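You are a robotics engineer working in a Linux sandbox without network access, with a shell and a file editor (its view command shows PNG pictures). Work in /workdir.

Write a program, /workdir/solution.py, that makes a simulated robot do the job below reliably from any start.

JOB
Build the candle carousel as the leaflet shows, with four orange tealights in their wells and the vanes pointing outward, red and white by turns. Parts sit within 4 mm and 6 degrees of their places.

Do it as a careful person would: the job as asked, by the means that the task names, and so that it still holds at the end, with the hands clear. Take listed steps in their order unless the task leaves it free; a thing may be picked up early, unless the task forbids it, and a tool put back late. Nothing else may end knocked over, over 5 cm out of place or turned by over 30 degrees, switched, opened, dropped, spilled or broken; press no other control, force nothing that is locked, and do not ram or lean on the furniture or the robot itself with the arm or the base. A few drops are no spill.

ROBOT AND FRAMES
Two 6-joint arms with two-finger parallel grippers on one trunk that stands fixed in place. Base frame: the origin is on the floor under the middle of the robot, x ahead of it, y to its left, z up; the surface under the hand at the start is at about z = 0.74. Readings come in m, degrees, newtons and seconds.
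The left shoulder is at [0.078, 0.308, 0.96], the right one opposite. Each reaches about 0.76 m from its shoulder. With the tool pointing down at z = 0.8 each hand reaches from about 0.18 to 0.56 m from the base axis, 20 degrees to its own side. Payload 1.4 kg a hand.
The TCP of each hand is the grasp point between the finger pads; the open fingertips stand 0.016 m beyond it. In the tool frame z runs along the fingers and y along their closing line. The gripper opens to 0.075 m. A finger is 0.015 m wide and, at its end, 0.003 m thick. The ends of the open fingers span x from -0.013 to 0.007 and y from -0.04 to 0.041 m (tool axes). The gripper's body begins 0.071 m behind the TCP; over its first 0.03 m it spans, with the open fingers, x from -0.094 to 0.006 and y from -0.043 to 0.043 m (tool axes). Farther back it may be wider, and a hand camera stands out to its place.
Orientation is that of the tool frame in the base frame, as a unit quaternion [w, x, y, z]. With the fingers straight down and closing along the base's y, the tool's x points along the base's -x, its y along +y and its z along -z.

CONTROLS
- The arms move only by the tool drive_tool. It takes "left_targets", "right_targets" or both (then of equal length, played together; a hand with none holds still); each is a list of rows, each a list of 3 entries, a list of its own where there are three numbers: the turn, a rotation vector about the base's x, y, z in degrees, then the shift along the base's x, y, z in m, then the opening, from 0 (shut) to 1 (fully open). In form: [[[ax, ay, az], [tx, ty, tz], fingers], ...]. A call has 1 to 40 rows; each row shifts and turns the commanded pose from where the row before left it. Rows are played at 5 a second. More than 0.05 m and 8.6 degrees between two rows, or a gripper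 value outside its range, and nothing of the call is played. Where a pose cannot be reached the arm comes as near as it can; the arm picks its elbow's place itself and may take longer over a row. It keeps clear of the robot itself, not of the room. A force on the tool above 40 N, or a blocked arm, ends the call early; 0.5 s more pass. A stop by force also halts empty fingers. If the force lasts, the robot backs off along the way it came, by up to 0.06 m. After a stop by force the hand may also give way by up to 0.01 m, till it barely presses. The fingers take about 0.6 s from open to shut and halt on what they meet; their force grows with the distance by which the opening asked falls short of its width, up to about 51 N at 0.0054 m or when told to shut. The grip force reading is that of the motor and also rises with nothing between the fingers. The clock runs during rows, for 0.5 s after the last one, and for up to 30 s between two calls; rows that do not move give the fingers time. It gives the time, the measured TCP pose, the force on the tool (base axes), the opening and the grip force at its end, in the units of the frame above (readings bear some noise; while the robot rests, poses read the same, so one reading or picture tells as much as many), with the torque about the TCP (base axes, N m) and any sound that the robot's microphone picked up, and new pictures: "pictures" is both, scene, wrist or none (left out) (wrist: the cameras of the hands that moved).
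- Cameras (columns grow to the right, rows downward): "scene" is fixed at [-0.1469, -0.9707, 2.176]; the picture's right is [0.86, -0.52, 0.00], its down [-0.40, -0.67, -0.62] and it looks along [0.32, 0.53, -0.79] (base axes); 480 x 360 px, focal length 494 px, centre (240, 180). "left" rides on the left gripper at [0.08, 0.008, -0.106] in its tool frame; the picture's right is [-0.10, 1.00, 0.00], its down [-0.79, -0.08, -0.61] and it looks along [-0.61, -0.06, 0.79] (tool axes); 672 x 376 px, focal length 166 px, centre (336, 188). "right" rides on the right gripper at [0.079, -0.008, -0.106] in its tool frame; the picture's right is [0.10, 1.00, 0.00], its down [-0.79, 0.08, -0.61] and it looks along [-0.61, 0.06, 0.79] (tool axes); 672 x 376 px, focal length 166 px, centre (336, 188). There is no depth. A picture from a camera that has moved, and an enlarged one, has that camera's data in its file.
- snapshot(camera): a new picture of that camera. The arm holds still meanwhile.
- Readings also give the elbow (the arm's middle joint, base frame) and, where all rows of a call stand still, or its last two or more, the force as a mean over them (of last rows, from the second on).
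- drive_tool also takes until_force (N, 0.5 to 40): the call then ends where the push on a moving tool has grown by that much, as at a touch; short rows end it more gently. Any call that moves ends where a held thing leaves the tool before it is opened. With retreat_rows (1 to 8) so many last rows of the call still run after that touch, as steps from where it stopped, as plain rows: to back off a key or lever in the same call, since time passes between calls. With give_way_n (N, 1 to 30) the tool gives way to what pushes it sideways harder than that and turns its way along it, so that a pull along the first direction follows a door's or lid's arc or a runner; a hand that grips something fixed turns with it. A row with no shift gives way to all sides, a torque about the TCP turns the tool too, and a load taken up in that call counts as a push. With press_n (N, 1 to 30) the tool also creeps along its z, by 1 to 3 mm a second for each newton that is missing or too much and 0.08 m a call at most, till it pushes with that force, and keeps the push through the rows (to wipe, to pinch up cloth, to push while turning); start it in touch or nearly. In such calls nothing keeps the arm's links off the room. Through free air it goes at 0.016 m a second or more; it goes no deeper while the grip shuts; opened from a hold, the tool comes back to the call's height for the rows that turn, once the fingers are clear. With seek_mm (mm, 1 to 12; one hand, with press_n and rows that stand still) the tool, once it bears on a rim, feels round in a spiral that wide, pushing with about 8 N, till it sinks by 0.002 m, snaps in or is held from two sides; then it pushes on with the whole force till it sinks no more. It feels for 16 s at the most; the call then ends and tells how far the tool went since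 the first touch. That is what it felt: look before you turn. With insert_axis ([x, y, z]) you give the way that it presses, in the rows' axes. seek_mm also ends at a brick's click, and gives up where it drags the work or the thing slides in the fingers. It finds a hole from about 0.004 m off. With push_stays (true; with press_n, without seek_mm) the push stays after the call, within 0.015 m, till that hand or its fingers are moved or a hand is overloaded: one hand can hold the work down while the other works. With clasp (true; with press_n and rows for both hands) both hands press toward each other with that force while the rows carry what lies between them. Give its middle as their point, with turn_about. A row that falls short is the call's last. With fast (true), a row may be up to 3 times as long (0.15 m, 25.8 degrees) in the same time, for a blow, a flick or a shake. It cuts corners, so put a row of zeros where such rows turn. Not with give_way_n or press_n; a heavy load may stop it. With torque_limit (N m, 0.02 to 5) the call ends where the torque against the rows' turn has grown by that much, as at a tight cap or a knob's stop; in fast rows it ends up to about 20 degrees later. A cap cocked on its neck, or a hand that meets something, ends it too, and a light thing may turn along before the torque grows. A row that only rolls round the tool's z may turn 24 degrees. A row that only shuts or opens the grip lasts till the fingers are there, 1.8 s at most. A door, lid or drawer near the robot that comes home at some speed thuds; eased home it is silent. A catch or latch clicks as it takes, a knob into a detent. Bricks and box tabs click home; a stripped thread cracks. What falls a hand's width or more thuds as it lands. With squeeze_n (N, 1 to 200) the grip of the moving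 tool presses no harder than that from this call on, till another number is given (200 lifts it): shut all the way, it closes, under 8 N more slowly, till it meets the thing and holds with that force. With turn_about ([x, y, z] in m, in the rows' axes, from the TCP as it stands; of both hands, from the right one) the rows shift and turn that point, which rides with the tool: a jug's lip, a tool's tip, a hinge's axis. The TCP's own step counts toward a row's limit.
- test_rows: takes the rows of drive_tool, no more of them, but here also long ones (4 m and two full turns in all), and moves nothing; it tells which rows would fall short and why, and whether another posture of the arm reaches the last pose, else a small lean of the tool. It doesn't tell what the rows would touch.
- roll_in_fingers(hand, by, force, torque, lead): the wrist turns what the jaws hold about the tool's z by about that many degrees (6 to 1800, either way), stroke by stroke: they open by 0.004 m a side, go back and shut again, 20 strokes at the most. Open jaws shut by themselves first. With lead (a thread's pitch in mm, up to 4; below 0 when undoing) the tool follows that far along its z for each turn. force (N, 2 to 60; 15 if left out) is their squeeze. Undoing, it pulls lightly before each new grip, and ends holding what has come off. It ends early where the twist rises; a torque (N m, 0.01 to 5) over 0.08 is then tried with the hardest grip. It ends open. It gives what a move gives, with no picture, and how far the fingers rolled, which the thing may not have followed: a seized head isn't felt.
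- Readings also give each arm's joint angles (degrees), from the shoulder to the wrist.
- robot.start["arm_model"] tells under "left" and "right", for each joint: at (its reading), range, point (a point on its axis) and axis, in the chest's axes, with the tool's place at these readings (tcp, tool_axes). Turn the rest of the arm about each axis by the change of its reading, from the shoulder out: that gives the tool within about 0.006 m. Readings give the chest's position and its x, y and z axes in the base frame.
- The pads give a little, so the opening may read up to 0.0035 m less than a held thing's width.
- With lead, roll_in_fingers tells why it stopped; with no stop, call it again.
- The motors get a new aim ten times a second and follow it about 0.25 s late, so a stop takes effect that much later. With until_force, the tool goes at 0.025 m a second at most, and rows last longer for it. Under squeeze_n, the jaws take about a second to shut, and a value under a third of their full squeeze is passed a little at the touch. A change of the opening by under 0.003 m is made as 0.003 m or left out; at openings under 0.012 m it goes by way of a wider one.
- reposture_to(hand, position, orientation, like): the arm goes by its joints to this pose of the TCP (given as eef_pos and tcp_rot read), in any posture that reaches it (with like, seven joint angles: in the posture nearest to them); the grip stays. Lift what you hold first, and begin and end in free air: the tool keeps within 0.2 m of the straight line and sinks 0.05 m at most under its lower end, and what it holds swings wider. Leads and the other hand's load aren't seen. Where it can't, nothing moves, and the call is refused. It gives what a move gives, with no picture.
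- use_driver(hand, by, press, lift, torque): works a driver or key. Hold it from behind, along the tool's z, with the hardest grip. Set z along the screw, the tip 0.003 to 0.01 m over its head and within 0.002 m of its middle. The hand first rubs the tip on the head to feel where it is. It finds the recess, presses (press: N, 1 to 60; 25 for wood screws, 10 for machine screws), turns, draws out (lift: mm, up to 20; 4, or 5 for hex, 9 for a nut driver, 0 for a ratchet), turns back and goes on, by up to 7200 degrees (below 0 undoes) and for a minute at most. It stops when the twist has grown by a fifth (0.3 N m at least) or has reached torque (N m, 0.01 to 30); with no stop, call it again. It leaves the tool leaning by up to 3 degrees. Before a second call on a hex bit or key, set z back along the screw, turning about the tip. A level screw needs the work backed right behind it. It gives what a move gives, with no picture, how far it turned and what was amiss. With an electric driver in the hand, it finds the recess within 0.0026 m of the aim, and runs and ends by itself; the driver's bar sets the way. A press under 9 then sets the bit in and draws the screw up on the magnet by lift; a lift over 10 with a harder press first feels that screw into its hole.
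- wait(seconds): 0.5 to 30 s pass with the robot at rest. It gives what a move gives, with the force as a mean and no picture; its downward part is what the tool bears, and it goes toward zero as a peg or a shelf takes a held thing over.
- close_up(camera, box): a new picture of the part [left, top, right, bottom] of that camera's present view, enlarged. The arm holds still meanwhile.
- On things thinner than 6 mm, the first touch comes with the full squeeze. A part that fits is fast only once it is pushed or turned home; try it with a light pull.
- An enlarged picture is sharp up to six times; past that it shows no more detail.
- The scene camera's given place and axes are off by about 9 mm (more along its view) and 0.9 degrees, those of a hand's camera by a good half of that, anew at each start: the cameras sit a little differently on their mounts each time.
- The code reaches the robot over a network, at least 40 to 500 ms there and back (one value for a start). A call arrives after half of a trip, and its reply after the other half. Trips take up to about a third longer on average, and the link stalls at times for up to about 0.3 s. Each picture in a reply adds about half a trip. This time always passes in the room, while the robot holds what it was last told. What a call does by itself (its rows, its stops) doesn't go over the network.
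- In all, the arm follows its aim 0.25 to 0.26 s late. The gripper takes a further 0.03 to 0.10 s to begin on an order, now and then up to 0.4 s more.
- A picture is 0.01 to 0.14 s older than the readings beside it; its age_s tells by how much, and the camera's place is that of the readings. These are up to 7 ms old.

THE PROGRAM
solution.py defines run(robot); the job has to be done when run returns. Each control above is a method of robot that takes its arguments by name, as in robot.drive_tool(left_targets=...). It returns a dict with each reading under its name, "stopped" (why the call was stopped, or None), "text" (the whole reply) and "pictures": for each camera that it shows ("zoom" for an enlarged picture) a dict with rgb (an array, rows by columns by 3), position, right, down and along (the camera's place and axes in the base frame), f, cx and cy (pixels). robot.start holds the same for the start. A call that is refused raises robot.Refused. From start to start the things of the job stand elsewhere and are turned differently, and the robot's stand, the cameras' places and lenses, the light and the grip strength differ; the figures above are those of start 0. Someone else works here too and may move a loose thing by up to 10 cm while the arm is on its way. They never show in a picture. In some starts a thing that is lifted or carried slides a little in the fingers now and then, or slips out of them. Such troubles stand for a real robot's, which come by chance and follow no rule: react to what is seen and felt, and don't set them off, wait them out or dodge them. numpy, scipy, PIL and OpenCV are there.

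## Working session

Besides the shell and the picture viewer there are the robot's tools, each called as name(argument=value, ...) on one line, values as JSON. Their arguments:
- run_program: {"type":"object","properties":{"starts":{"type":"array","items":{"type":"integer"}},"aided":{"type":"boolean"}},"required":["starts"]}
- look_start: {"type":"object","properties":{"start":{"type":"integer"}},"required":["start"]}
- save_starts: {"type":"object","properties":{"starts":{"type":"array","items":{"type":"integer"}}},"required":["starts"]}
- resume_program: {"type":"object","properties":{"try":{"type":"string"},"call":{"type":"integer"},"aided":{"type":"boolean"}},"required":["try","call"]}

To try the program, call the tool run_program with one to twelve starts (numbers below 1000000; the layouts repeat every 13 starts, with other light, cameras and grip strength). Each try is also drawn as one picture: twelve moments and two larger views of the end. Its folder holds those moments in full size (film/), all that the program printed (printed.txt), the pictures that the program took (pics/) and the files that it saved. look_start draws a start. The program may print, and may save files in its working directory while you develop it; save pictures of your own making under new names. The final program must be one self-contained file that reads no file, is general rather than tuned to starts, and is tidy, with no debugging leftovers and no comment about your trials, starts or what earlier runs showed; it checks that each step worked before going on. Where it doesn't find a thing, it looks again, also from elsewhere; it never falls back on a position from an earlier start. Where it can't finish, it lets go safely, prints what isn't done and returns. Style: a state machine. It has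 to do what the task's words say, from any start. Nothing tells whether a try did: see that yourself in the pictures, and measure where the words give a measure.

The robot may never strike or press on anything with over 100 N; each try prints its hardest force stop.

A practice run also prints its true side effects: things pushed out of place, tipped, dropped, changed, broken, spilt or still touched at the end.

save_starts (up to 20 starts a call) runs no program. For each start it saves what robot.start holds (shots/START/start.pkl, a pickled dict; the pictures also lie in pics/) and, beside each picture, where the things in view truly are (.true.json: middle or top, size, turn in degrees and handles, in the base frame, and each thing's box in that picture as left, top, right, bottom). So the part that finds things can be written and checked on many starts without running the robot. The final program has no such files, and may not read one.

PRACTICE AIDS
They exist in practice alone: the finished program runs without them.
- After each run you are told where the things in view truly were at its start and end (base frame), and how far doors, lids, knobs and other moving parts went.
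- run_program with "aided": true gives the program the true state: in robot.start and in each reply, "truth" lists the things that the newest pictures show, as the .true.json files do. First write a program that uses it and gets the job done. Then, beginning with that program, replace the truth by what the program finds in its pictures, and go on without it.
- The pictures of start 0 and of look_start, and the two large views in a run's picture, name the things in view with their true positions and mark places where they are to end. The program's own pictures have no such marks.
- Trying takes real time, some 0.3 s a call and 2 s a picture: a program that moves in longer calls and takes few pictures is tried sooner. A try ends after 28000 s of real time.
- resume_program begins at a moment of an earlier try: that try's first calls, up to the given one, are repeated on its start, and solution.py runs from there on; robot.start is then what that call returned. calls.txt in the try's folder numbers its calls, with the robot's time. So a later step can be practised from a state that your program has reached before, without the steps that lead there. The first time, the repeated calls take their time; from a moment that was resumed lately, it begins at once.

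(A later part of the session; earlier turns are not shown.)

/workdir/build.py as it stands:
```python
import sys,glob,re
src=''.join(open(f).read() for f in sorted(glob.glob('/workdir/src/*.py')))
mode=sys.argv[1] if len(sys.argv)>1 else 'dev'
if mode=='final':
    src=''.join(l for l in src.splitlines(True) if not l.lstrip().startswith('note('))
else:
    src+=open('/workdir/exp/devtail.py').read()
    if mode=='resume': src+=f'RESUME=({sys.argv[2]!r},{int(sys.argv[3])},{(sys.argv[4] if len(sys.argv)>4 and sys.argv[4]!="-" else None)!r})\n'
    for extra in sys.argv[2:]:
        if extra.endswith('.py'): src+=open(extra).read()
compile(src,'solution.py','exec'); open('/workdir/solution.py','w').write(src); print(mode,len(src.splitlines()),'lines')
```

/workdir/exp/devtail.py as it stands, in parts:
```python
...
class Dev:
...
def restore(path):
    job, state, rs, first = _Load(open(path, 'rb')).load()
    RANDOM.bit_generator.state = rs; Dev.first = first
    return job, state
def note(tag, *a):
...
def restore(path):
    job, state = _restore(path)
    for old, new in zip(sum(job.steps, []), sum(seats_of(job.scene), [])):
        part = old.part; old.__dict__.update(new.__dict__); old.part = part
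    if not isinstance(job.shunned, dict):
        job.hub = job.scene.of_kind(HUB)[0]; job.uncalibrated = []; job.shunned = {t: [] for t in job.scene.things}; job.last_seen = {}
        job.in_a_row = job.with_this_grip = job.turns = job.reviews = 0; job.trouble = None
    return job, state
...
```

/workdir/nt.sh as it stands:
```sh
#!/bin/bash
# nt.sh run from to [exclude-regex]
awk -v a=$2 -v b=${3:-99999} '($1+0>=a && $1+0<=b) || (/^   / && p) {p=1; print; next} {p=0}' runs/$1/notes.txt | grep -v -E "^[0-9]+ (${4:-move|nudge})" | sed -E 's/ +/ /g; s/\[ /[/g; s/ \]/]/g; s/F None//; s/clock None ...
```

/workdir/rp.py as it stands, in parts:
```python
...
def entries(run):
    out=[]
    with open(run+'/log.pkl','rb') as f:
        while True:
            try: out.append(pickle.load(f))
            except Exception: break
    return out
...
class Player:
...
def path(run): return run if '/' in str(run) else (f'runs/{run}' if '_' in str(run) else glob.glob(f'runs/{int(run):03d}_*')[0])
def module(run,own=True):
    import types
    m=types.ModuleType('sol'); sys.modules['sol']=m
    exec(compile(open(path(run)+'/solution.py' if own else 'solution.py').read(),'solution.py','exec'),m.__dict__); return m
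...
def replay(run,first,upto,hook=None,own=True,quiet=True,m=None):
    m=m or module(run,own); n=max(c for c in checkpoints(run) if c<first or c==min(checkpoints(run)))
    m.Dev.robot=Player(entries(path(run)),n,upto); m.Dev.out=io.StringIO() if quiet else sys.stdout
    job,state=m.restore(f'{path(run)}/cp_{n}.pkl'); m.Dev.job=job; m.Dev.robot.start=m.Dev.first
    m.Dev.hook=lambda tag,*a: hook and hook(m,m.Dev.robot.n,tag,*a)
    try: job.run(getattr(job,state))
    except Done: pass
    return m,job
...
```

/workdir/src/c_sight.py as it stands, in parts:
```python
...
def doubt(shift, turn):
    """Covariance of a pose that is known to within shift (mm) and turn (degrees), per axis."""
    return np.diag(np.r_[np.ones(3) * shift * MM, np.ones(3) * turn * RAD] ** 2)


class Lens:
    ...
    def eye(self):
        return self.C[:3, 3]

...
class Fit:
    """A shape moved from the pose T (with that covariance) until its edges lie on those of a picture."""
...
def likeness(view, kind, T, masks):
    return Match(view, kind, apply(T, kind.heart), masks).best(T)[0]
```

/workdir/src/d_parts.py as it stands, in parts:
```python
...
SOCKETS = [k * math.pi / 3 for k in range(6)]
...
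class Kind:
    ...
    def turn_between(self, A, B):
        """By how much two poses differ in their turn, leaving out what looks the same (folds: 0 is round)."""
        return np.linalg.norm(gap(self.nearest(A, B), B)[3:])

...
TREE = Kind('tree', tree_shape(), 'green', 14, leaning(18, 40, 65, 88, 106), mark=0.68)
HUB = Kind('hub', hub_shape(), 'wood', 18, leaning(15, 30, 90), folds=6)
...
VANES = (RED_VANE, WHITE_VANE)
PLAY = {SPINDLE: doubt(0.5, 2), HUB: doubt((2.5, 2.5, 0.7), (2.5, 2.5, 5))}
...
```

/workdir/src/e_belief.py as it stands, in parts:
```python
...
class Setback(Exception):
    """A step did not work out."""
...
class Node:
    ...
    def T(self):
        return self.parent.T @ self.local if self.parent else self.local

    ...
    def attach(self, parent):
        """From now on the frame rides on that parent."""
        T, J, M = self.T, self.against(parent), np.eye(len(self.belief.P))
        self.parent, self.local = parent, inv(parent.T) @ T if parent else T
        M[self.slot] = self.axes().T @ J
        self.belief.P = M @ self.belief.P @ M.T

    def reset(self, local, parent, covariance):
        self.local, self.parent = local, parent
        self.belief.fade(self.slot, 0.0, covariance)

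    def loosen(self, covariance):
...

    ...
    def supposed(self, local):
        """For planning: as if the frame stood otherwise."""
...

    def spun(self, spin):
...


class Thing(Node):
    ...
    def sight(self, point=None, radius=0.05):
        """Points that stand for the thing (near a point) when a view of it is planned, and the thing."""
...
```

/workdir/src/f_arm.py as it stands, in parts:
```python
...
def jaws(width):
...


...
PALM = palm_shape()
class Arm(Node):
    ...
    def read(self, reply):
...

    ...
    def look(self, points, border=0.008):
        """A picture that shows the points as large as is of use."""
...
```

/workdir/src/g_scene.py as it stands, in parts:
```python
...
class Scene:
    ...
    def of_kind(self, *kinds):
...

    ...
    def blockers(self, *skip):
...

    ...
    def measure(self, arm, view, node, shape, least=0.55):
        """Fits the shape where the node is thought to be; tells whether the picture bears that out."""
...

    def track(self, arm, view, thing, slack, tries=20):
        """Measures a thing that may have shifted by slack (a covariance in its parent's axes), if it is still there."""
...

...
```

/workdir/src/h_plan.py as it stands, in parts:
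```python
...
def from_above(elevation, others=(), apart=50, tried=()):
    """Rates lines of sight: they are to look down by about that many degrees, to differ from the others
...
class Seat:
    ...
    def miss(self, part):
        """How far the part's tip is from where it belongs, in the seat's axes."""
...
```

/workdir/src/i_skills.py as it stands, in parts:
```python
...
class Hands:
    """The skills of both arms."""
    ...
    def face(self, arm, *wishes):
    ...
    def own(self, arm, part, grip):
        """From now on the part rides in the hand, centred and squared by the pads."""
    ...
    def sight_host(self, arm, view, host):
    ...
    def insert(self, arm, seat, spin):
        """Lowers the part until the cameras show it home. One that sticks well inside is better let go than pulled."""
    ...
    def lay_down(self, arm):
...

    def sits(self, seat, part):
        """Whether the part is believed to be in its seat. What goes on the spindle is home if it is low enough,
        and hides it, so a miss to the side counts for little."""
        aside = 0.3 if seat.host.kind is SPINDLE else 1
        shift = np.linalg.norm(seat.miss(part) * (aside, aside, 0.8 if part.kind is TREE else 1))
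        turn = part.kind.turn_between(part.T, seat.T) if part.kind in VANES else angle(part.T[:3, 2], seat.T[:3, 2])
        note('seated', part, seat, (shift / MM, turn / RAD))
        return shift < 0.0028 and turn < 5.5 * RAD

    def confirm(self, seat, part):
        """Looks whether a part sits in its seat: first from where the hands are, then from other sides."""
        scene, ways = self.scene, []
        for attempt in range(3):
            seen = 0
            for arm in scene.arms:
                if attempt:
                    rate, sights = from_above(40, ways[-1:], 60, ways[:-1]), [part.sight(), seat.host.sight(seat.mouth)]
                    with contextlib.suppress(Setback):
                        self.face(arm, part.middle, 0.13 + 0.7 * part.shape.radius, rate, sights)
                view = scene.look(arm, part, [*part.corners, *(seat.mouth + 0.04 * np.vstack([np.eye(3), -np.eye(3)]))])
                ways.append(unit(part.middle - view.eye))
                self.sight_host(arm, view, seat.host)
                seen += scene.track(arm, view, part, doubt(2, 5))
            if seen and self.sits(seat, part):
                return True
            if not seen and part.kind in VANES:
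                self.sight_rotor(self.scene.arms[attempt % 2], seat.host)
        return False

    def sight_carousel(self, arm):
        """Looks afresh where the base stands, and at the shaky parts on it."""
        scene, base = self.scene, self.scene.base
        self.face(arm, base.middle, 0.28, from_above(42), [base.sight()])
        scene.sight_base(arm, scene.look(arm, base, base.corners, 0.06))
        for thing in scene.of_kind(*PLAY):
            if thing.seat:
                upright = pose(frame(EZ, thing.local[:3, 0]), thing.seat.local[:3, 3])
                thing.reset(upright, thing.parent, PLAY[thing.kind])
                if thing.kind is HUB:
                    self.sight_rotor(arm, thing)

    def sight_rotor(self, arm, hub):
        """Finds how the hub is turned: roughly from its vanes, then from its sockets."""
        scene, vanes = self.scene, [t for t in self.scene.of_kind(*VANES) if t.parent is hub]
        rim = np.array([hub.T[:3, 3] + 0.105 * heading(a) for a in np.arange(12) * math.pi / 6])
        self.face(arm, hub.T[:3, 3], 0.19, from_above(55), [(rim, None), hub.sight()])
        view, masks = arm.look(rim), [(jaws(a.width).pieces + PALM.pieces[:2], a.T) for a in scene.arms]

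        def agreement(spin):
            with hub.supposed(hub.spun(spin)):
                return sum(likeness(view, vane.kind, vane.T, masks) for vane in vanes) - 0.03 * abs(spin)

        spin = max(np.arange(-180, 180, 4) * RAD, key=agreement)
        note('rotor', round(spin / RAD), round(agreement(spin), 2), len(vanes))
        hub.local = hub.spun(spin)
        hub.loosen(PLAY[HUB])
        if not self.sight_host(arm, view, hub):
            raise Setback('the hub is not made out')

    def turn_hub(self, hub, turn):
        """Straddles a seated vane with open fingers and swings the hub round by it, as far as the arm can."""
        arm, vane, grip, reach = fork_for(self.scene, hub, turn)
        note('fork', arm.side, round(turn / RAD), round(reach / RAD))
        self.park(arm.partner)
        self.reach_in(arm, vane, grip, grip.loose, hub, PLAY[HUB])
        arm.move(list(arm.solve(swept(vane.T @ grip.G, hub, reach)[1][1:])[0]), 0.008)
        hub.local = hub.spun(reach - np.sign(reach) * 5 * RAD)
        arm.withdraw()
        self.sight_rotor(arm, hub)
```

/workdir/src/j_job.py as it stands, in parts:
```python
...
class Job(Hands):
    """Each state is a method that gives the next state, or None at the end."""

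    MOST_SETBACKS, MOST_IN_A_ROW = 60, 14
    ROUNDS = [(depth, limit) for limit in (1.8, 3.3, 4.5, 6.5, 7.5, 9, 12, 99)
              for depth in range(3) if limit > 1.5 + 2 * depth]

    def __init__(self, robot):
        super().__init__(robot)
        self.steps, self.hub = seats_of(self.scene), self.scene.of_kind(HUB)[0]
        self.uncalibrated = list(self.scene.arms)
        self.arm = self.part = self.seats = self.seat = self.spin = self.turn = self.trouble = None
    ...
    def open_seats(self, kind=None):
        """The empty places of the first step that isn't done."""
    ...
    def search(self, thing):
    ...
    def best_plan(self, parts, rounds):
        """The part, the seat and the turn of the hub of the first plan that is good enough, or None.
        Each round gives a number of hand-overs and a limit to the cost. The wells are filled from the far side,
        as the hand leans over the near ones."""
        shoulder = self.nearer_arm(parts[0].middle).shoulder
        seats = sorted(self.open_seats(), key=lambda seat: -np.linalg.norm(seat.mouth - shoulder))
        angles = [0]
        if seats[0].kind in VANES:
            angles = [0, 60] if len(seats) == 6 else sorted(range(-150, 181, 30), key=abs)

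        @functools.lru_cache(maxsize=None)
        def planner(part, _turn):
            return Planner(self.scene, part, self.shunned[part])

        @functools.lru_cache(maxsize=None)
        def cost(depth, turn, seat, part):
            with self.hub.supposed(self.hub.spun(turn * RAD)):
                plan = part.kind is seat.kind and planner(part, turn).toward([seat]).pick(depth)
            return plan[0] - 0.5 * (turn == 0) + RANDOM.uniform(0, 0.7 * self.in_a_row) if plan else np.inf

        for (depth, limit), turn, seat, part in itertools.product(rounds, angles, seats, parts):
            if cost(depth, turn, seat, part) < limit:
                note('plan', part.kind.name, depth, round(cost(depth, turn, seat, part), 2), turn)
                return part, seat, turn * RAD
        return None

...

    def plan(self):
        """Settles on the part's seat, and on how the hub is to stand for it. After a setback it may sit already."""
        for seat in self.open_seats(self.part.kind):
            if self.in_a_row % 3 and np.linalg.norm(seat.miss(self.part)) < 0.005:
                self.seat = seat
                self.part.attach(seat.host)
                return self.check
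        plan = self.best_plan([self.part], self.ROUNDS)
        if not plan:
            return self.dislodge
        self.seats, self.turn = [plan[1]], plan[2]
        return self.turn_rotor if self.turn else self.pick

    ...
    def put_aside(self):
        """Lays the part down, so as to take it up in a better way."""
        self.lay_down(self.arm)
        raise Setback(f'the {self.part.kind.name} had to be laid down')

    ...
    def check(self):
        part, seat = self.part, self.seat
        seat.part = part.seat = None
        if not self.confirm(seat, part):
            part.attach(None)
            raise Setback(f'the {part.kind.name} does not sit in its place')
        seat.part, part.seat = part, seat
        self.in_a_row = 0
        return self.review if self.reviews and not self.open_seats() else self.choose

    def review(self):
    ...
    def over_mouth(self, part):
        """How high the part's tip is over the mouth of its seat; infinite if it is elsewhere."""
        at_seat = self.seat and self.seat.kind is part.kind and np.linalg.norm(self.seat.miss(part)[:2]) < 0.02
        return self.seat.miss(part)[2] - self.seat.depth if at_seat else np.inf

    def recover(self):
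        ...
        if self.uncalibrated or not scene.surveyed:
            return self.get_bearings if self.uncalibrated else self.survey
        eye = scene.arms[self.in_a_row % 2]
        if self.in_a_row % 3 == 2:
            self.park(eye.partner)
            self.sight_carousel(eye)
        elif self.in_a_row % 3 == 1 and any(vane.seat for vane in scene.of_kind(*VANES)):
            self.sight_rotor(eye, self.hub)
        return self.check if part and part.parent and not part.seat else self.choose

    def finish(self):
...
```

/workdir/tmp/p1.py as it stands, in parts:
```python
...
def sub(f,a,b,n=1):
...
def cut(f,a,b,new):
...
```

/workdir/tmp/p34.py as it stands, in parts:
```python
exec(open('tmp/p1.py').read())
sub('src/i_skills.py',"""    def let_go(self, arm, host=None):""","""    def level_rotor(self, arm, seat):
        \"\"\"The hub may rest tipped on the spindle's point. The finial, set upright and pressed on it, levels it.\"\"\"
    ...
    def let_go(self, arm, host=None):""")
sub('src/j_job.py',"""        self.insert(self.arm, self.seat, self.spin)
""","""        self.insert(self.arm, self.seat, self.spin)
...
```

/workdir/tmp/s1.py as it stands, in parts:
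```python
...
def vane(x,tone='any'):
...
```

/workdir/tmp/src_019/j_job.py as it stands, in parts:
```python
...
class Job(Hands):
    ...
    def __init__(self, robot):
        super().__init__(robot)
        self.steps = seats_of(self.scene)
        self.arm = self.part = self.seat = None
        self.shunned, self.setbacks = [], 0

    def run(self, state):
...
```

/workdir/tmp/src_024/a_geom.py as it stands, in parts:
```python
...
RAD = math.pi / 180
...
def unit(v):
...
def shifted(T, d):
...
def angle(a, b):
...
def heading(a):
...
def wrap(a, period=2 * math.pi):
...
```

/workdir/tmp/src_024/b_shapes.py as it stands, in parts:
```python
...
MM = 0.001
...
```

View /workdir/tmp/m.png

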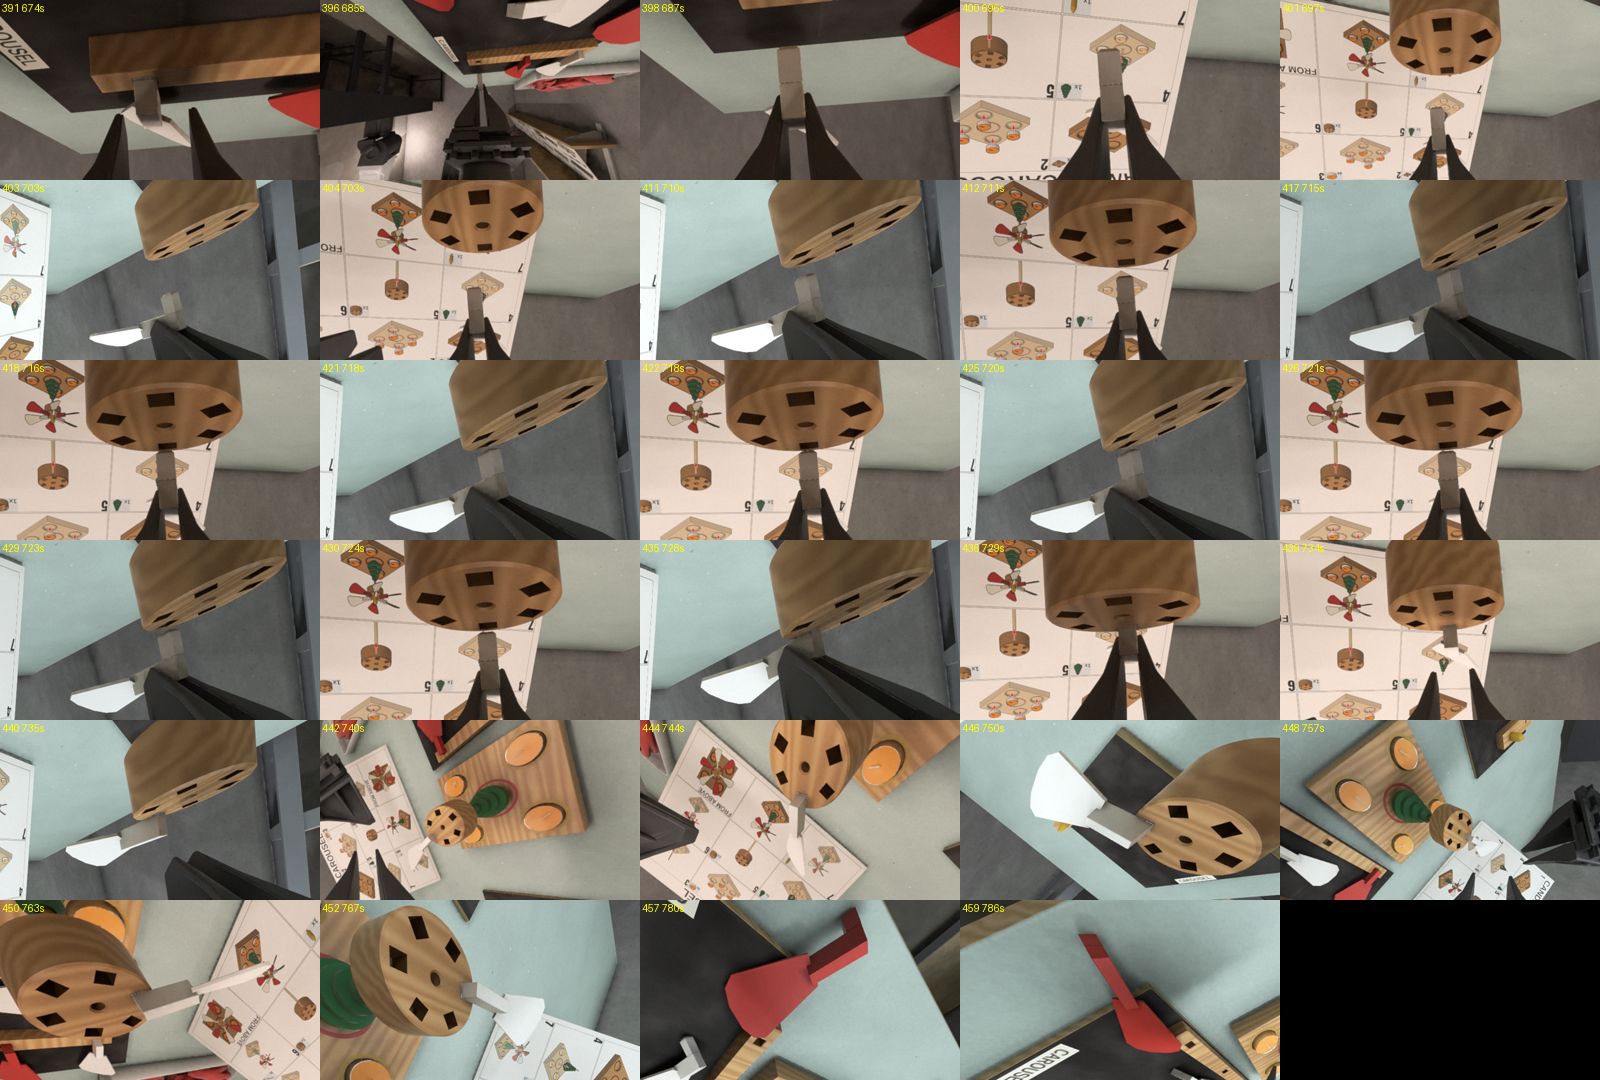

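```bash
cd /workdir && cat > tmp/chk.py <<'E'
import glob,re,sys,collections
tot=collections.Counter()
for f in sorted(glob.glob('runs/0*/notes.txt')):
    run=f.split('/')[1]
    if run<sys.argv[1]: continue
    cur=None
    for line in open(f):
        p=line.split()
        if len(p)>2 and p[1]=='state':
            if cur:
                n=int(p[0])-cur[0]; tot[(cur[1].split()[-1],n>2)]+=1
                if n>2 and 'vane' in cur[1]: print(run,cur[0],cur[1],n,cur[2])
            cur=[int(p[0]),' '.join(p[3:5]) if p[3] in('red','white') else p[3],[]] if p[2]=='CHECK' else None
        elif cur and len(p)>2 and p[1] in('seated','rotor','setback'):
            cur[2].append(re.sub(r'\s+',' ',line.split('] [')[0].split(p[1])[1].replace('white vane','').replace('red vane','')).strip()[:22] if p[1]!='rotor' else 'R'+p[2])
print(sorted(tot.items()))
E
./py tmp/chk.py 027
```

```text
027_start23 1192 red vane 6 ['[6.34 3.48', '[1.45 3.33']
029_start1310 856 red vane 10 ['[5.52 3.7', '[4.8 3.27', '[0.73 3.13']
032_start1402 939 red vane 10 ['[4.21 5.97', '[3.51 2.68', '[1.06 2.47']
032_start1410 841 white vane 6 ['[3.29 2.09', '[2.53 2.56']
032_start1411 733 red vane 8 ['[ 5.71 11.03', 'R56', 'the hub is not made ou']
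032_start1411 754 red vane 4 ['R-92', 'the hub is not made ou']
032_start1411 771 red vane 4 ['R-60', 'the hub is not made ou']
032_start1411 788 red vane 4 ['R68', 'the hub is not made ou']
032_start1411 805 red vane 4 ['R84', 'the hub is not made ou']
033_start1506 709 white vane 6 ['[2.85 2.84', '[0.71 2.82']
[(('finial', False), 38), (('finial', True), 1), (('hub', False), 40), (('hub', True), 3), (('spindle', False), 44), (('spindle', True), 1), (('tealight', False), 172), (('tree', False), 40), (('tree', True), 1), (('vane', False), 240), (('vane', True), 10)]
```

```bash
cd /workdir && W=190 ./nt.sh 029_start1310 851 866 "steer|nudge|move" | cut -c1-175; W=190 ./nt.sh 032_start1402 934 949 "steer|nudge|move" | cut -c1-175
```

```text
851 pushed right tip [-1. -0.16 -15.28] tilt [-0.65 1.2 -0.08] sd [0.39 0.32 0.6 0.2 0.19 0.27] q [34.02 38.48 70.2 48.45 54.67 -50.43] F [-4.2, -2.9, 3.1] true[437. 20. 915.]
853 measure left hub ok sup 0.87 shown 0.50 r 0.19 [0.85 1.59 -1.15 3.19 0.91 -0.42]
853 measure left red vane ok sup 0.98 shown 0.57 r 0.20 [-0.4 0.95 0.19 0.2 0.01 -0.22]
854 measure right hub ok sup 1.00 shown 0.28 r 0.17 [0.4 1.35 -0.68 0.18 0.37 -0.05]
854 measure right red vane ok sup 0.98 shown 0.80 r 0.11 [-0.03 -0.37 0.16 0.14 0.06 0.11]
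854 pushed right tip [-0.97 -1.45 -12.8] tilt [-3.66 -0.06 0.1] sd [0.19 0.37 0.21 0.35 0.26 0.35] q [34.05 38.41 70.1 48.42 54.77 -50.49]  true[437. 20. 915.] d[2.01 -7.52 -2
856 state CHECK red vane clock 1522.5 real 2259 cpu 120
857 measure left hub NO sup 0.37 shown 0.70 r 0.19 [-0.43 0.35 0.28 -0.01 0.06 -0.]
857 track hub 0.43 0.4 [1.73 -2.04 -1.15 0.92 -2.47 -1.85]
857 measure left red vane NO sup 0.53 shown 1.00 r 0.20 [0.55 -2.06 -0.05 4.37 0.13 -1.73]
857 track red vane 1.07 0.95 [-0.73 -5.9 1.89 7.85 -1. 0.45]
858 measure right hub NO sup 0.55 shown 0.59 r 0.20 [0.08 -0.73 -0.48 0.03 -0.02 -0.19]
858 track hub 0.98 0.89 [0.77 -3.82 -1.71 -1.3 -0.76 -0.44]
858 surprise 34
858 measure right red vane ok sup 1.00 shown 0.95 r 0.14 [1.54 -0.96 0.3 -0.27 0.29 -0.19]
858 seated red vane [5.52 3.7] [-0.61 -5.84 2.32 3.63 -0.65 -0.28] true[438. 12. 910.] d[0.79 -5.95 -1.69] yaw -86.0 tilt 3
860 measure left hub NO sup 0.66 shown 0.95 r 0.23 [4.1 -4.24 -0.3 -0.55 -0.58 -0.17]
860 track hub 0.78 0.72 [4.34 -4.76 -0.9 1.17 -1.12 -0.57]
860 surprise 28
860 measure left red vane NO sup 0.37 shown 1.11 r 0.21 [-0.46 0.27 -0.12 -0.34 -0.02 0.45]
860 track red vane 1.11 0.97 [-2.34 4.13 1.3 0.27 0.68 0.68]
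860 surprise 94
862 measure right hub ok sup 0.88 shown 0.58 r 0.23 [2.37 -1.36 0.42 0.25 -0.5 0.07]
862 measure right red vane ok sup 0.98 shown 1.12 r 0.17 [0.56 -2.91 -0.98 -0.56 0.6 -0.8]
862 seated red vane [4.8 3.27] [-1.7 -4.36 2.72 3.24 -0.39 -0.13] true[438. 12. 910.] d[1.13 -5.49 -1.41] yaw -86.0 tilt 3
864 measure left hub NO sup 0.15 shown 0.87 r 0.17 [-0.53 -0.68 -0.69 0.01 0.16 -0.04]
864 track hub 0.61 0.57 [-1.62 -6.15 0.41 -1.56 -0.25 -2.23]
864 surprise 41
864 measure left red vane NO sup 0.30 shown 1.23 r 0.19 [0.42 -0.16 -0. 0.03 0.05 0.28]
864 track red vane 1.14 0.98 [1.19 3.81 -0.96 -0.13 0.58 0.65]
864 surprise 25
866 measure right hub ok sup 0.81 shown 0.68 r 0.21 [3.85 -0.25 -0.61 0.21 -0.36 -0.22]
866 measure right red vane ok sup 0.80 shown 1.10 r 0.18 [-0.48 -0.71 0.86 0.07 0.06 0.06]
866 seated red vane [0.73 3.13] [-0.46 -1.05 0.46 3.12 -0.04 0.06] true[438. 12. 910.] d[2.31 -4.75 -3.29] yaw -86.0 tilt 3
866 state CHOOSE red vane  real 2284 cpu 125
866 state LOCATE finial  real 2284 cpu 125
934 pushed left tip [-1.23 0.53 -14.18] tilt [-0.1 1.14 0.04] sd [0.31 0.31 0.5 0.18 0.19 0.37] q [39.25 32.03 81.11 36.65 117.21 35.61] F [-3.4, 4.0, 1.4] true[456. 33. 916.]
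936 measure right hub ok sup 1.00 shown 0.29 r 0.18 [0.99 1.65 -0.86 -0.13 -0.89 -0.31]
936 measure right red vane ok sup 0.98 shown 0.42 r 0.16 [0.2 -2.01 0.59 -0.02 -0.11 0.05]
937 measure left hub ok sup 0.96 shown 0.34 r 0.18 [1.99 -0.27 -0.63 -0.03 -0.32 0.52]
937 measure left red vane ok sup 0.99 shown 0.80 r 0.12 [-0.76 0.07 0.31 -0.04 0.08 0.13]
937 pushed left tip [-1.21 -0.31 -12.98] tilt [-0.05 2.02 0.05] sd [0.26 0.95 0.18 0.3 0.31 2.43] q [39.26 32.01 81.02 36.63 117.21 35.68]  true[456. 33. 916.] d[-0. -3.9 -2.1
939 state CHECK red vane clock 1615.9 real 1917 cpu 91
940 measure left hub NO sup 0.63 shown 0.44 r 0.21 [-1.19 1.96 -0.77 0.15 0.19 -0.93]
940 track hub 0.85 0.78 [-0.31 2.59 -0.78 -0.61 0.77 6.01]
940 surprise 28
940 measure left red vane NO sup 0.67 shown 1.06 r 0.15 [0.03 0.26 0.33 -5.65 -0.76 1.98]
940 track red vane 1.17 1.0 [-3.59 0.56 1.35 -1.34 -6.29 -0.13]
941 measure right hub NO sup 0.27 shown 0.66 r 0.18 [-0.16 -0.33 0.26 0.11 -0.04 -0.31]
941 track hub 0.66 0.61 [-2.35 2.63 -0.3 0.08 0.38 -1.31]
941 surprise 59
941 measure right red vane NO sup 0.71 shown 0.54 r 0.16 [-0.26 0.85 -0.1 0.1 -0. 0.02]
941 track red vane 1.07 0.99 [-1.18 0.13 0.21 0.77 -0.41 -1.03]
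941 seated red vane [4.21 5.97] [-4.41 1.45 1.93 -0.77 -3.72 -4.6] true[452. 37. 911.] d[-0.66 -7.19 -0.35] yaw -175.0 tilt 2
943 measure left hub ok sup 0.88 shown 0.60 r 0.23 [0.2 -0.97 -2.41 -0.17 -0.16 -0.31]
943 measure left red vane NO sup 0.74 shown 1.11 r 0.17 [-0.32 0.97 0.86 0.04 0.29 0.1]
943 track red vane 1.14 0.97 [0.52 1.02 0.6 0.56 0.24 0.22]
945 measure right hub NO sup 0.71 shown 0.64 r 0.23 [-2.33 3.03 2.31 0.49 0.04 0.63]
945 track hub 0.87 0.79 [-2.01 5.26 1.08 0.08 -2.21 -3.39]
945 surprise 55
945 measure right red vane NO sup 0.33 shown 1.00 r 0.20 [-0. 0.31 0. -0.12 0.02 -0.38]
945 track red vane 1.15 1.0 [2.37 -3.71 0.34 1.3 0.66 3.3]
945 surprise 41
945 surprise 67
945 seated red vane [3.51 2.68] [-2.86 -1.4 2.29 0.15 -2.44 -1.11] true[452. 37. 911.] d[-0.34 -4.66 -0.83] yaw -175.0 tilt 2
947 measure left hub NO sup 0.29 shown 0.56 r 0.18 [0.54 -1.03 2.86 -0.25 -0.27 -0.05]
947 track hub 0.71 0.67 [-4.39 -5.78 0.03 -0.85 0.56 -0.9]
947 measure left red vane ok sup 0.95 shown 1.17 r 0.18 [1.52 2.45 0.4 0.12 0.06 0.05]
949 measure right hub ok sup 0.95 shown 0.54 r 0.25 [3.2 0.77 0.06 0.06 -0.02 -0.08]
949 measure right red vane ok sup 0.79 shown 1.06 r 0.19 [0.84 -0.88 -1.51 -0.36 0.18 0.52]
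949 seated red vane [1.06 2.47] [-1.05 -0.19 0.92 0.22 -2.34 -0.76] true[452. 37. 911.] d[0.53 -5.48 -1.95] yaw -175.0 tilt 2
949 state CHOOSE red vane  real 1933 cpu 95
949 state LOCATE finial  real 1933 cpu 95
```

```bash
cd /workdir && sed -n 1,60p rp.py | cut -c1-220; cat > tmp/cf.py <<'E'
import sys,glob,os,io,time; sys.path.insert(0,'/workdir'); sys.path.insert(0,'/workdir/tmp')
from rp import *
np.set_printoptions(precision=1,suppress=True,linewidth=200)
def variant(m,job,mode):
    seat,part,scene=job.seat,job.part,job.scene
    hub=seat.host; res=[]
    if mode!='old': hub.loosen(m.PLAY[m.HUB]/2)
    for arm in scene.arms:
        view=scene.look(arm,part,part.corners)
        if mode in('old','loose'):
            h=job.sight_host(arm,view,hub); p=scene.track(arm,view,part,m.doubt(2,5))
        elif mode=='first':
            p=scene.track(arm,view,part,m.doubt(2,5)); h=job.sight_host(arm,view,hub)
        elif mode=='mates':
            p=scene.track(arm,view,part,m.doubt(2,5))
            k=sum(scene.measure(arm,view,t,t.shape,0.85) for t in scene.of_kind(*m.VANES) if t.seat)
            h=job.sight_host(arm,view,hub)
        res.append((int(p),int(h)))
    return res,seat.miss(part)*1000,part.kind.turn_between(part.T,seat.T)/m.RAD
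modes=sys.argv[2].split(','); R={k:[] for k in modes}
for f in sorted(glob.glob(f'/workdir/runs/{sys.argv[1]}/notes.txt')):
    run=f.split('/')[-2]; E=entries(path(run)); m=module(run,False)
    for line in open(f):
        p=line.split()
        if len(p)>4 and p[1]=='state' and p[2]=='CHECK' and p[4]=='vane':
            n=int(p[0]); out=[]
            for mode in modes:
                m.Dev.robot=Player(E,n,n+2); m.Dev.out=io.StringIO()
                try:
                    job,state=m.restore(f'{path(run)}/cp_{n}.pkl')
                    m.Dev.job=job; m.Dev.robot.start=m.Dev.first; m.Dev.hook=lambda *a:None
                    r=variant(m,job,mode)
                except Exception as e: print(run,n,'err',repr(e)[:80]); break
                R[mode].append(r); out.append(r)
            else:
                if any(np.linalg.norm(r[1])>2.5 or not any(a and b for a,b in r[0]) for r in out): print(run,n,*[f'| {r[0]} {r[1]} {r[2]:.1f}' for r in out],flush=True)
for k,v in R.items():
    d=np.array([r[1] for r in v]); print(k,len(v),'rms',np.sqrt((d**2).mean(0)).round(2),'>2.8:',(np.linalg.norm(d,axis=1)>2.8).sum(),'both seen',sum(any(a and b for a,b in r[0]) for r in v))
E
./py build.py dev; (timeout 560 ./py tmp/cf.py '032_start140[2-6]' old,loose,first,mates > tmp/o1.txt 2>&1 &) ; timeout 560 ./py tmp/cf.py '0[23][92]_start1[34]1[02]' old,loose,first,mates 2>&1 | tail -20; sleep 20; cat tmp/o1.txt | tail -20
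```

```text
"""Offline replay: rp.replay(run, upto, hook) runs the try's own solution.py on its log."""
from dev import *
import io,os
class Done(BaseException): pass
def entries(run):
    out=[]
    with open(run+'/log.pkl','rb') as f:
        while True:
            try: out.append(pickle.load(f))
            except Exception: break
    return out
def dec(rep):
    rep=dict(rep); rep['pictures']={c:{**p,'rgb':cv2.imdecode(p['rgb'],1)[...,::-1].copy()} for c,p in rep['pictures'].items()}; return rep
class Refused(Exception): pass
class Player:
    Refused=Refused
    def __init__(s,L,n,upto): s.L={e[0]:e for e in L}; s.n=n; s.upto=upto; s.truth={}; s.last={}; s.start=dec(L[0][3])
    def __getattr__(s,name):
        if name.startswith('_'): raise AttributeError(name)
        def call(**k):
            s.n+=1
            if s.n>s.upto or s.n>max(s.L): raise Done()
            if s.n not in s.L: raise Refused('replayed')
            e=s.L[s.n]
            if e[1]!=name: print('DESYNC',s.n,e[1],name); raise Done()
            rep=dec(e[3]); s.last=rep
            if rep.get('truth'): s.truth=rep['truth']
            return rep
        return call
def path(run): return run if '/' in str(run) else (f'runs/{run}' if '_' in str(run) else glob.glob(f'runs/{int(run):03d}_*')[0])
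def module(run,own=True):
    import types
    m=types.ModuleType('sol'); sys.modules['sol']=m
    exec(compile(open(path(run)+'/solution.py' if own else 'solution.py').read(),'solution.py','exec'),m.__dict__); return m
def checkpoints(run): return sorted(int(os.path.basename(f)[3:-4]) for f in glob.glob(path(run)+'/cp_*.pkl'))
def replay(run,first,upto,hook=None,own=True,quiet=True,m=None):
    m=m or module(run,own); n=max(c for c in checkpoints(run) if c<first or c==min(checkpoints(run)))
    m.Dev.robot=Player(entries(path(run)),n,upto); m.Dev.out=io.StringIO() if quiet else sys.stdout
    job,state=m.restore(f'{path(run)}/cp_{n}.pkl'); m.Dev.job=job; m.Dev.robot.start=m.Dev.first
    m.Dev.hook=lambda tag,*a: hook and hook(m,m.Dev.robot.n,tag,*a)
    try: job.run(getattr(job,state))
    except Done: pass
    return m,job
def overlays(run,calls,own=True):
    ims={}
    def hook(m,n,tag,*a):
        if n in calls and tag in('measure','fit','inspect','track','find'):
            fr=sys._getframe(3); view=fr.f_locals.get('view'); sc=m.Dev.job.scene
            ims[n]=(view,[(t.shape,t.T) for t in sc.things if t.known]+[(m.jaws(x.width),x.T) for x in sc.arms],view.C.copy())
    for n in calls:
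        if n not in ims: m,job=replay(run,n,max(c for c in calls if c<n+25),hook,own)
    out=[]
    for n in calls:
        if n not in ims: continue
        view,items,C=ims[n]; view.C=C; im=np.clip(view.rgb,0,255).astype(np.uint8).copy()
        for k,it in enumerate(items):
            _,P,uv,nn,tone,ol=view.edge_points(*it,[b for b in items if b is not it])
            for p in uv: cv2.circle(im,tuple(int(x) for x in p*16),14,[(0,255,0),(0,255,255),(255,0,255),(0,0,255)][k%4],-1,cv2.LINE_AA,4)
        out.append((n,im))
    return out
dev 2894 lines
029_start1310 856 | [(1, 0), (1, 1)] [ 4.97 -0.8   2.27] 3.7 | [(1, 1), (1, 1)] [ 0.19 -0.17  0.7 ] 3.3 | [(1, 1), (1, 1)] [0.58 0.79 0.69] 2.8 | [(1, 1), (1, 1)] [ 0.29 -0.1   1.04] 2.4
032_start1410 841 | [(1, 1), (1, 1)] [2.62 0.64 1.88] 2.1 | [(1, 1), (1, 1)] [0.08 0.88 0.75] 2.7 | [(1, 1), (1, 1)] [-3.51 -0.61  1.8 ] 3.1 | [(1, 1), (1, 1)] [-3.53 -0.04  0.94] 3.0
032_start1412 665 | [(1, 1), (1, 1)] [-0.53 -0.06  1.05] 1.6 | [(1, 1), (1, 1)] [-4.45 -0.17  1.49] 2.6 | [(1, 1), (1, 1)] [-0.38 -0.09  0.59] 2.5 | [(1, 1), (1, 1)] [-0.44  0.19  0.35] 2.6
old 24 rms [1.25 0.34 0.99] >2.8: 2 both seen 24
loose 24 rms [0.98 0.33 0.88] >2.8: 1 both seen 24
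first 24 rms [0.89 0.27 0.9 ] >2.8: 1 both seen 24
mates 24 rms [0.85 0.19 0.85] >2.8: 1 both seen 24
032_start1402 844 | [(1, 1), (1, 1)] [0.2  0.71 1.05] 3.5 | [(1, 1), (1, 1)] [0.1  0.8  1.04] 3.5 | [(1, 1), (1, 1)] [ 1.51 -0.02  2.29] 3.0 | [(1, 1), (1, 1)] [1.18 0.27 2.31] 2.9
032_start1402 939 | [(1, 1), (1, 0)] [ 3.36 -1.82  1.76] 6.0 | [(1, 1), (1, 1)] [ 1.27 -0.14  1.19] 3.8 | [(1, 1), (1, 1)] [0.54 0.6  0.73] 2.8 | [(1, 1), (1, 1)] [0.54 0.39 0.7 ] 2.9
old 30 rms [0.83 0.58 0.86] >2.8: 1 both seen 30
loose 30 rms [0.57 0.47 0.82] >2.8: 0 both seen 30
first 30 rms [0.59 0.43 0.87] >2.8: 0 both seen 30
mates 30 rms [0.54 0.39 0.85] >2.8: 0 both seen 30
```

```bash
cd /workdir && cat > tmp/e1.py <<'E'
exec(open('tmp/p1.py').read())
cut('src/i_skills.py','''    def sits(self, seat, part):''','''    def sight_carousel(self, arm):''','''    def sits(self, seat, part):
        """Whether the part is believed to be in its seat. On a shaky host a miss to the side is hard to measure,
        and counts for little: what isn't in its hole there cannot stay at that height."""
        aside = 0.4 if seat.host.kind in PLAY else 1
        shift = np.linalg.norm(seat.miss(part) * (aside, aside, 0.8 if part.kind is TREE else 1))
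        turn = part.kind.turn_between(part.T, seat.T) if part.kind in VANES else angle(part.T[:3, 2], seat.T[:3, 2])
        note('seated', part, seat, (shift / MM, turn / RAD))
        return shift < 0.0028 and turn < 5.5 * RAD

    def confirm(self, seat, part):
        """Looks whether a part sits in its seat: first from where the hands are, then from other sides.
        The hub swings when it is let go, and shows less well than what it bears, so that is sought first."""
        scene, host, ways = self.scene, seat.host, []
        for attempt in range(3):
            if host.kind is HUB:
                host.loosen(PLAY[HUB] / 2)
                if attempt:
                    part.reset(seat.local, host, doubt(2, 3))
            seen = placed = False
            for arm in scene.arms:
                if attempt:
                    rate, sights = from_above(40, ways[-1:], 60, ways[:-1]), [part.sight(), host.sight(seat.mouth)]
                    with contextlib.suppress(Setback):
                        self.face(arm, part.middle, 0.13 + 0.7 * part.shape.radius, rate, sights)
                view = scene.look(arm, part, [*part.corners, *(seat.mouth + 0.04 * np.vstack([np.eye(3), -np.eye(3)]))])
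                ways.append(unit(part.middle - view.eye))
                if host.kind is not HUB:
                    self.sight_host(arm, view, host)
                seen |= scene.track(arm, view, part, doubt(2, 5))
                placed |= host.kind is not HUB or self.sight_host(arm, view, host)
            if seen and placed and self.sits(seat, part):
                return True
            if not seen and part.kind in VANES:
                self.sight_rotor(scene.arms[attempt % 2], host)
        return False

''')
cut('src/i_skills.py','''    def sight_rotor(self, arm, hub):''','''    def turn_hub(self, hub, turn):''','''    def sight_rotor(self, arm, hub):
        """Finds how the hub is turned: roughly from the colours of its vanes, then exactly from its sockets,
        and last, as those all look alike, by which sixth of a turn from the vanes' edges too."""
        scene, vanes = self.scene, [t for t in self.scene.of_kind(*VANES) if t.parent is hub]
        rim = np.array([hub.T[:3, 3] + 0.105 * heading(a) for a in np.arange(12) * math.pi / 6])
        self.face(arm, hub.T[:3, 3], 0.19, from_above(55), [(rim, None), hub.sight()])
        view, masks = arm.look(rim), [(jaws(a.width).pieces + PALM.pieces[:2], a.T) for a in scene.arms]

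        def colour(vane):
            return likeness(view, vane.kind, vane.T, masks)

        def edges(vane):
            return Fit(view, vane.shape, vane.T, doubt(2, 3), scene.blockers(vane)).support

        def agreement(spin, *cues):
            with hub.supposed(hub.spun(spin)):
                return sum(cue(vane) for cue in cues for vane in vanes) - 0.03 * abs(spin)

        hub.local = hub.spun(max(np.arange(-180, 180, 4) * RAD, key=lambda spin: agreement(spin, colour)))
        hub.loosen(PLAY[HUB])
        if not (self.sight_host(arm, view, hub) or scene.track(arm, view, hub, PLAY[HUB] + doubt(0, (0, 0, 20)), 60)):
            raise Setback('the hub is not made out')
        note('rotor', [round(agreement(spin, colour, edges), 2) for spin in wrap(np.array(SOCKETS))], len(vanes))
        hub.local = hub.spun(max(wrap(np.array(SOCKETS)), key=lambda spin: agreement(spin, colour, edges)))

''')
sub('src/j_job.py','''        if seats[0].kind in VANES:
''','''        if seats[0].kind in VANES and not self.seat:
''')
cut('src/j_job.py','''    def plan(self):''','''        plan = self.best_plan([self.part], self.ROUNDS)''','''    def plan(self):
        """Settles on the part's seat, and on how the hub is to stand for it. After a setback it may sit already."""
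        miss = np.linalg.norm(self.seat.miss(self.part)) if self.seat else np.inf
        if miss < 0.005 and self.in_a_row % 3:
            self.part.attach(self.seat.host)
            return self.check
        if miss > 0.02:
            self.seat = None
''')
sub('src/j_job.py','''        self.lay_down(self.arm)
        raise''','''        self.seat = None
        self.lay_down(self.arm)
        raise''')
sub('src/j_job.py','''        seat.part, part.seat = part, seat
        self.in_a_row = 0
        return self.review if self.reviews and not self.open_seats() else self.choose
''','''        if seat.host.kind is HUB:
            part.local = shifted(part.local, -seat.local[:3, :2] @ seat.miss(part)[:2])
        seat.part, part.seat = part, seat
        self.seat, self.in_a_row = None, 0
        return self.choose

    def trace(self):
        """Accounts for a part that was taken to its seat and doesn't show there. If it is nowhere else,
        the seat gets another look."""
        part = self.part
        self.search(part)
        if part.known:
            return self.locate
        part.known = True
        part.reset(self.seat.local, self.seat.host, doubt(2, 3))
        return self.check
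''')
sub('src/j_job.py',"at_seat = self.seat and self.seat.kind is part.kind and np","at_seat = self.seat and np")
sub('src/j_job.py','''        return self.check if part and part.parent and not part.seat else self.choose
''','''        if not self.seat:
            return self.choose
        return self.check if part.parent else self.trace
''')
sub('src/j_job.py','''    """Each state is a method that gives the next state, or None at the end."""
''','''    """Each state is a method that gives the next state, or None at the end.
    part is what is being worked on; seat is set from when it is taken there till it is known to sit or to be elsewhere."""
''')
E
./py tmp/e1.py; grep -n "def doubt" -A4 src/a_geom.py; grep -n "def shifted" -A6 src/a_geom.py; ./py build.py dev
cat > tmp/ro.py <<'E'
import sys,glob,os,io,time; sys.path.insert(0,'/workdir'); sys.path.insert(0,'/workdir/tmp')
from rp import *
for f in sorted(glob.glob(f'/workdir/runs/{sys.argv[1]}/notes.txt')):
    run=f.split('/')[-2]; E=entries(path(run)); new=module(run,False)
    ev=[l.split() for l in open(f) if ' rotor ' in l[:14]]
    for p in ev[:2]:
        n=int(p[0]); own=module(run,True)
        src=open('/workdir/src/i_skills.py').read(); i=src.index('    def sight_rotor'); j=src.index('    def turn_hub')
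        import textwrap; exec(textwrap.dedent(src[i:j]),own.__dict__); own.Hands.sight_rotor=own.sight_rotor
        got=[]
        def hook(m,k,tag,*a):
            if tag=='rotor': got.append((k,a))
        t=time.time(); replay(run,n,n,hook,m=own); print(run,n,p[2:],got[-1:],round(time.time()-t),flush=True)
E
(timeout 500 ./py tmp/ro.py '033_start150[1-6]' > tmp/o1.txt 2>&1 &) ; timeout 500 ./py tmp/ro.py '033_start151[0-3]' 2>&1 | sed 's/np.float64//g' | tail; sleep 30; sed 's/np.float64//g' tmp/o1.txt | tail -14
```

```text
64:def shifted(T, d):
65-    T = np.array(T)
66-    T[..., :3, 3] += d
67-    return T
68-
69-
70-def backed(T, distance):
dev 2926 lines
033_start1510 651 ['4', '1.69', '4'] [(651, ([(6.5), (2.65), (5.1), (2.56), (5.08), (2.58)], 4))] 3
033_start1511 518 ['-76', '0.28', '1'] [(518, ([(0.69), (1.02), (0.32), (0.18), (0.4), (0.2)], 1))] 1
DESYNC 521 close_up drive_tool
033_start1511 531 ['-92', '0.32', '1'] [(518, ([(0.69), (1.02), (0.32), (0.18), (0.4), (0.2)], 1))] 1
033_start1512 515 ['-4', '0.48', '1'] [(515, ([(1.53), (0.04), (0.22), (0.14), (0.24), (0.07)], 1))] 2
033_start1512 533 ['0', '0.72', '1'] [(533, ([(1.68), (0.01), (0.29), (0.24), (0.15), (0.14)], 1))] 7
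033_start1513 489 ['0', '0.6', '1'] [(489, ([(1.8), (0.26), (0.37), (0.41), (0.05), (0.08)], 1))] 2
033_start1513 547 ['-8', '1.43', '2'] [(547, ([(3.58), (0.99), (0.44), (0.69), (0.31), (1.05)], 2))] 2
033_start1501 675 ['-4', '2.28', '4'] [(675, ([(6.94), (2.94), (3.99), (2.5), (4.3), (2.87)], 4))] 3
033_start1501 782 ['-12', '3.43', '5'] [(782, ([(8.55), (3.67), (7.04), (3.56), (6.88), (3.58)], 5))] 4
033_start1502 467 ['-4', '0.67', '1'] [(467, ([(1.85), (0.24), (0.56), (0.42), (0.15), (0.31)], 1))] 2
033_start1502 487 ['0', '0.61', '1'] [(487, ([(1.62), (0.09), (0.15), (0.34), (0.28), (0.25)], 1))] 2
033_start1503 679 ['4', '0.62', '1'] [(679, ([(1.52), (0.32), (0.04), (0.18), (0.15), (0.4)], 1))] 2
033_start1503 755 ['-8', '1.41', '2'] [(755, ([(3.18), (1.04), (0.44), (0.35), (0.38), (1.03)], 2))] 2
033_start1504 717 ['0', '3.29', '5'] [(717, ([(8.24), (3.74), (6.64), (3.62), (6.57), (3.65)], 5))] 3
033_start1504 733 ['0', '2.23', '5'] [(733, ([(7.76), (3.99), (6.47), (3.98), (6.26), (3.95)], 5))] 4
033_start1505 533 ['4', '1.48', '2'] [(533, ([(3.57), (0.83), (0.77), (1.27), (0.87), (0.87)], 2))] 2
033_start1505 685 ['-8', '2.7', '4'] [(685, ([(6.86), (2.43), (3.97), (3.78), (3.88), (2.36)], 4))] 3
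033_start1506 506 ['0', '0.59', '1'] [(506, ([(1.62), (0.44), (0.3), (0.38), (0.1), (0.44)], 1))] 1
033_start1506 603 ['8', '1.21', '2'] [(603, ([(3.26), (1.29), (0.59), (0.28), (0.57), (1.3)], 2))] 1
```

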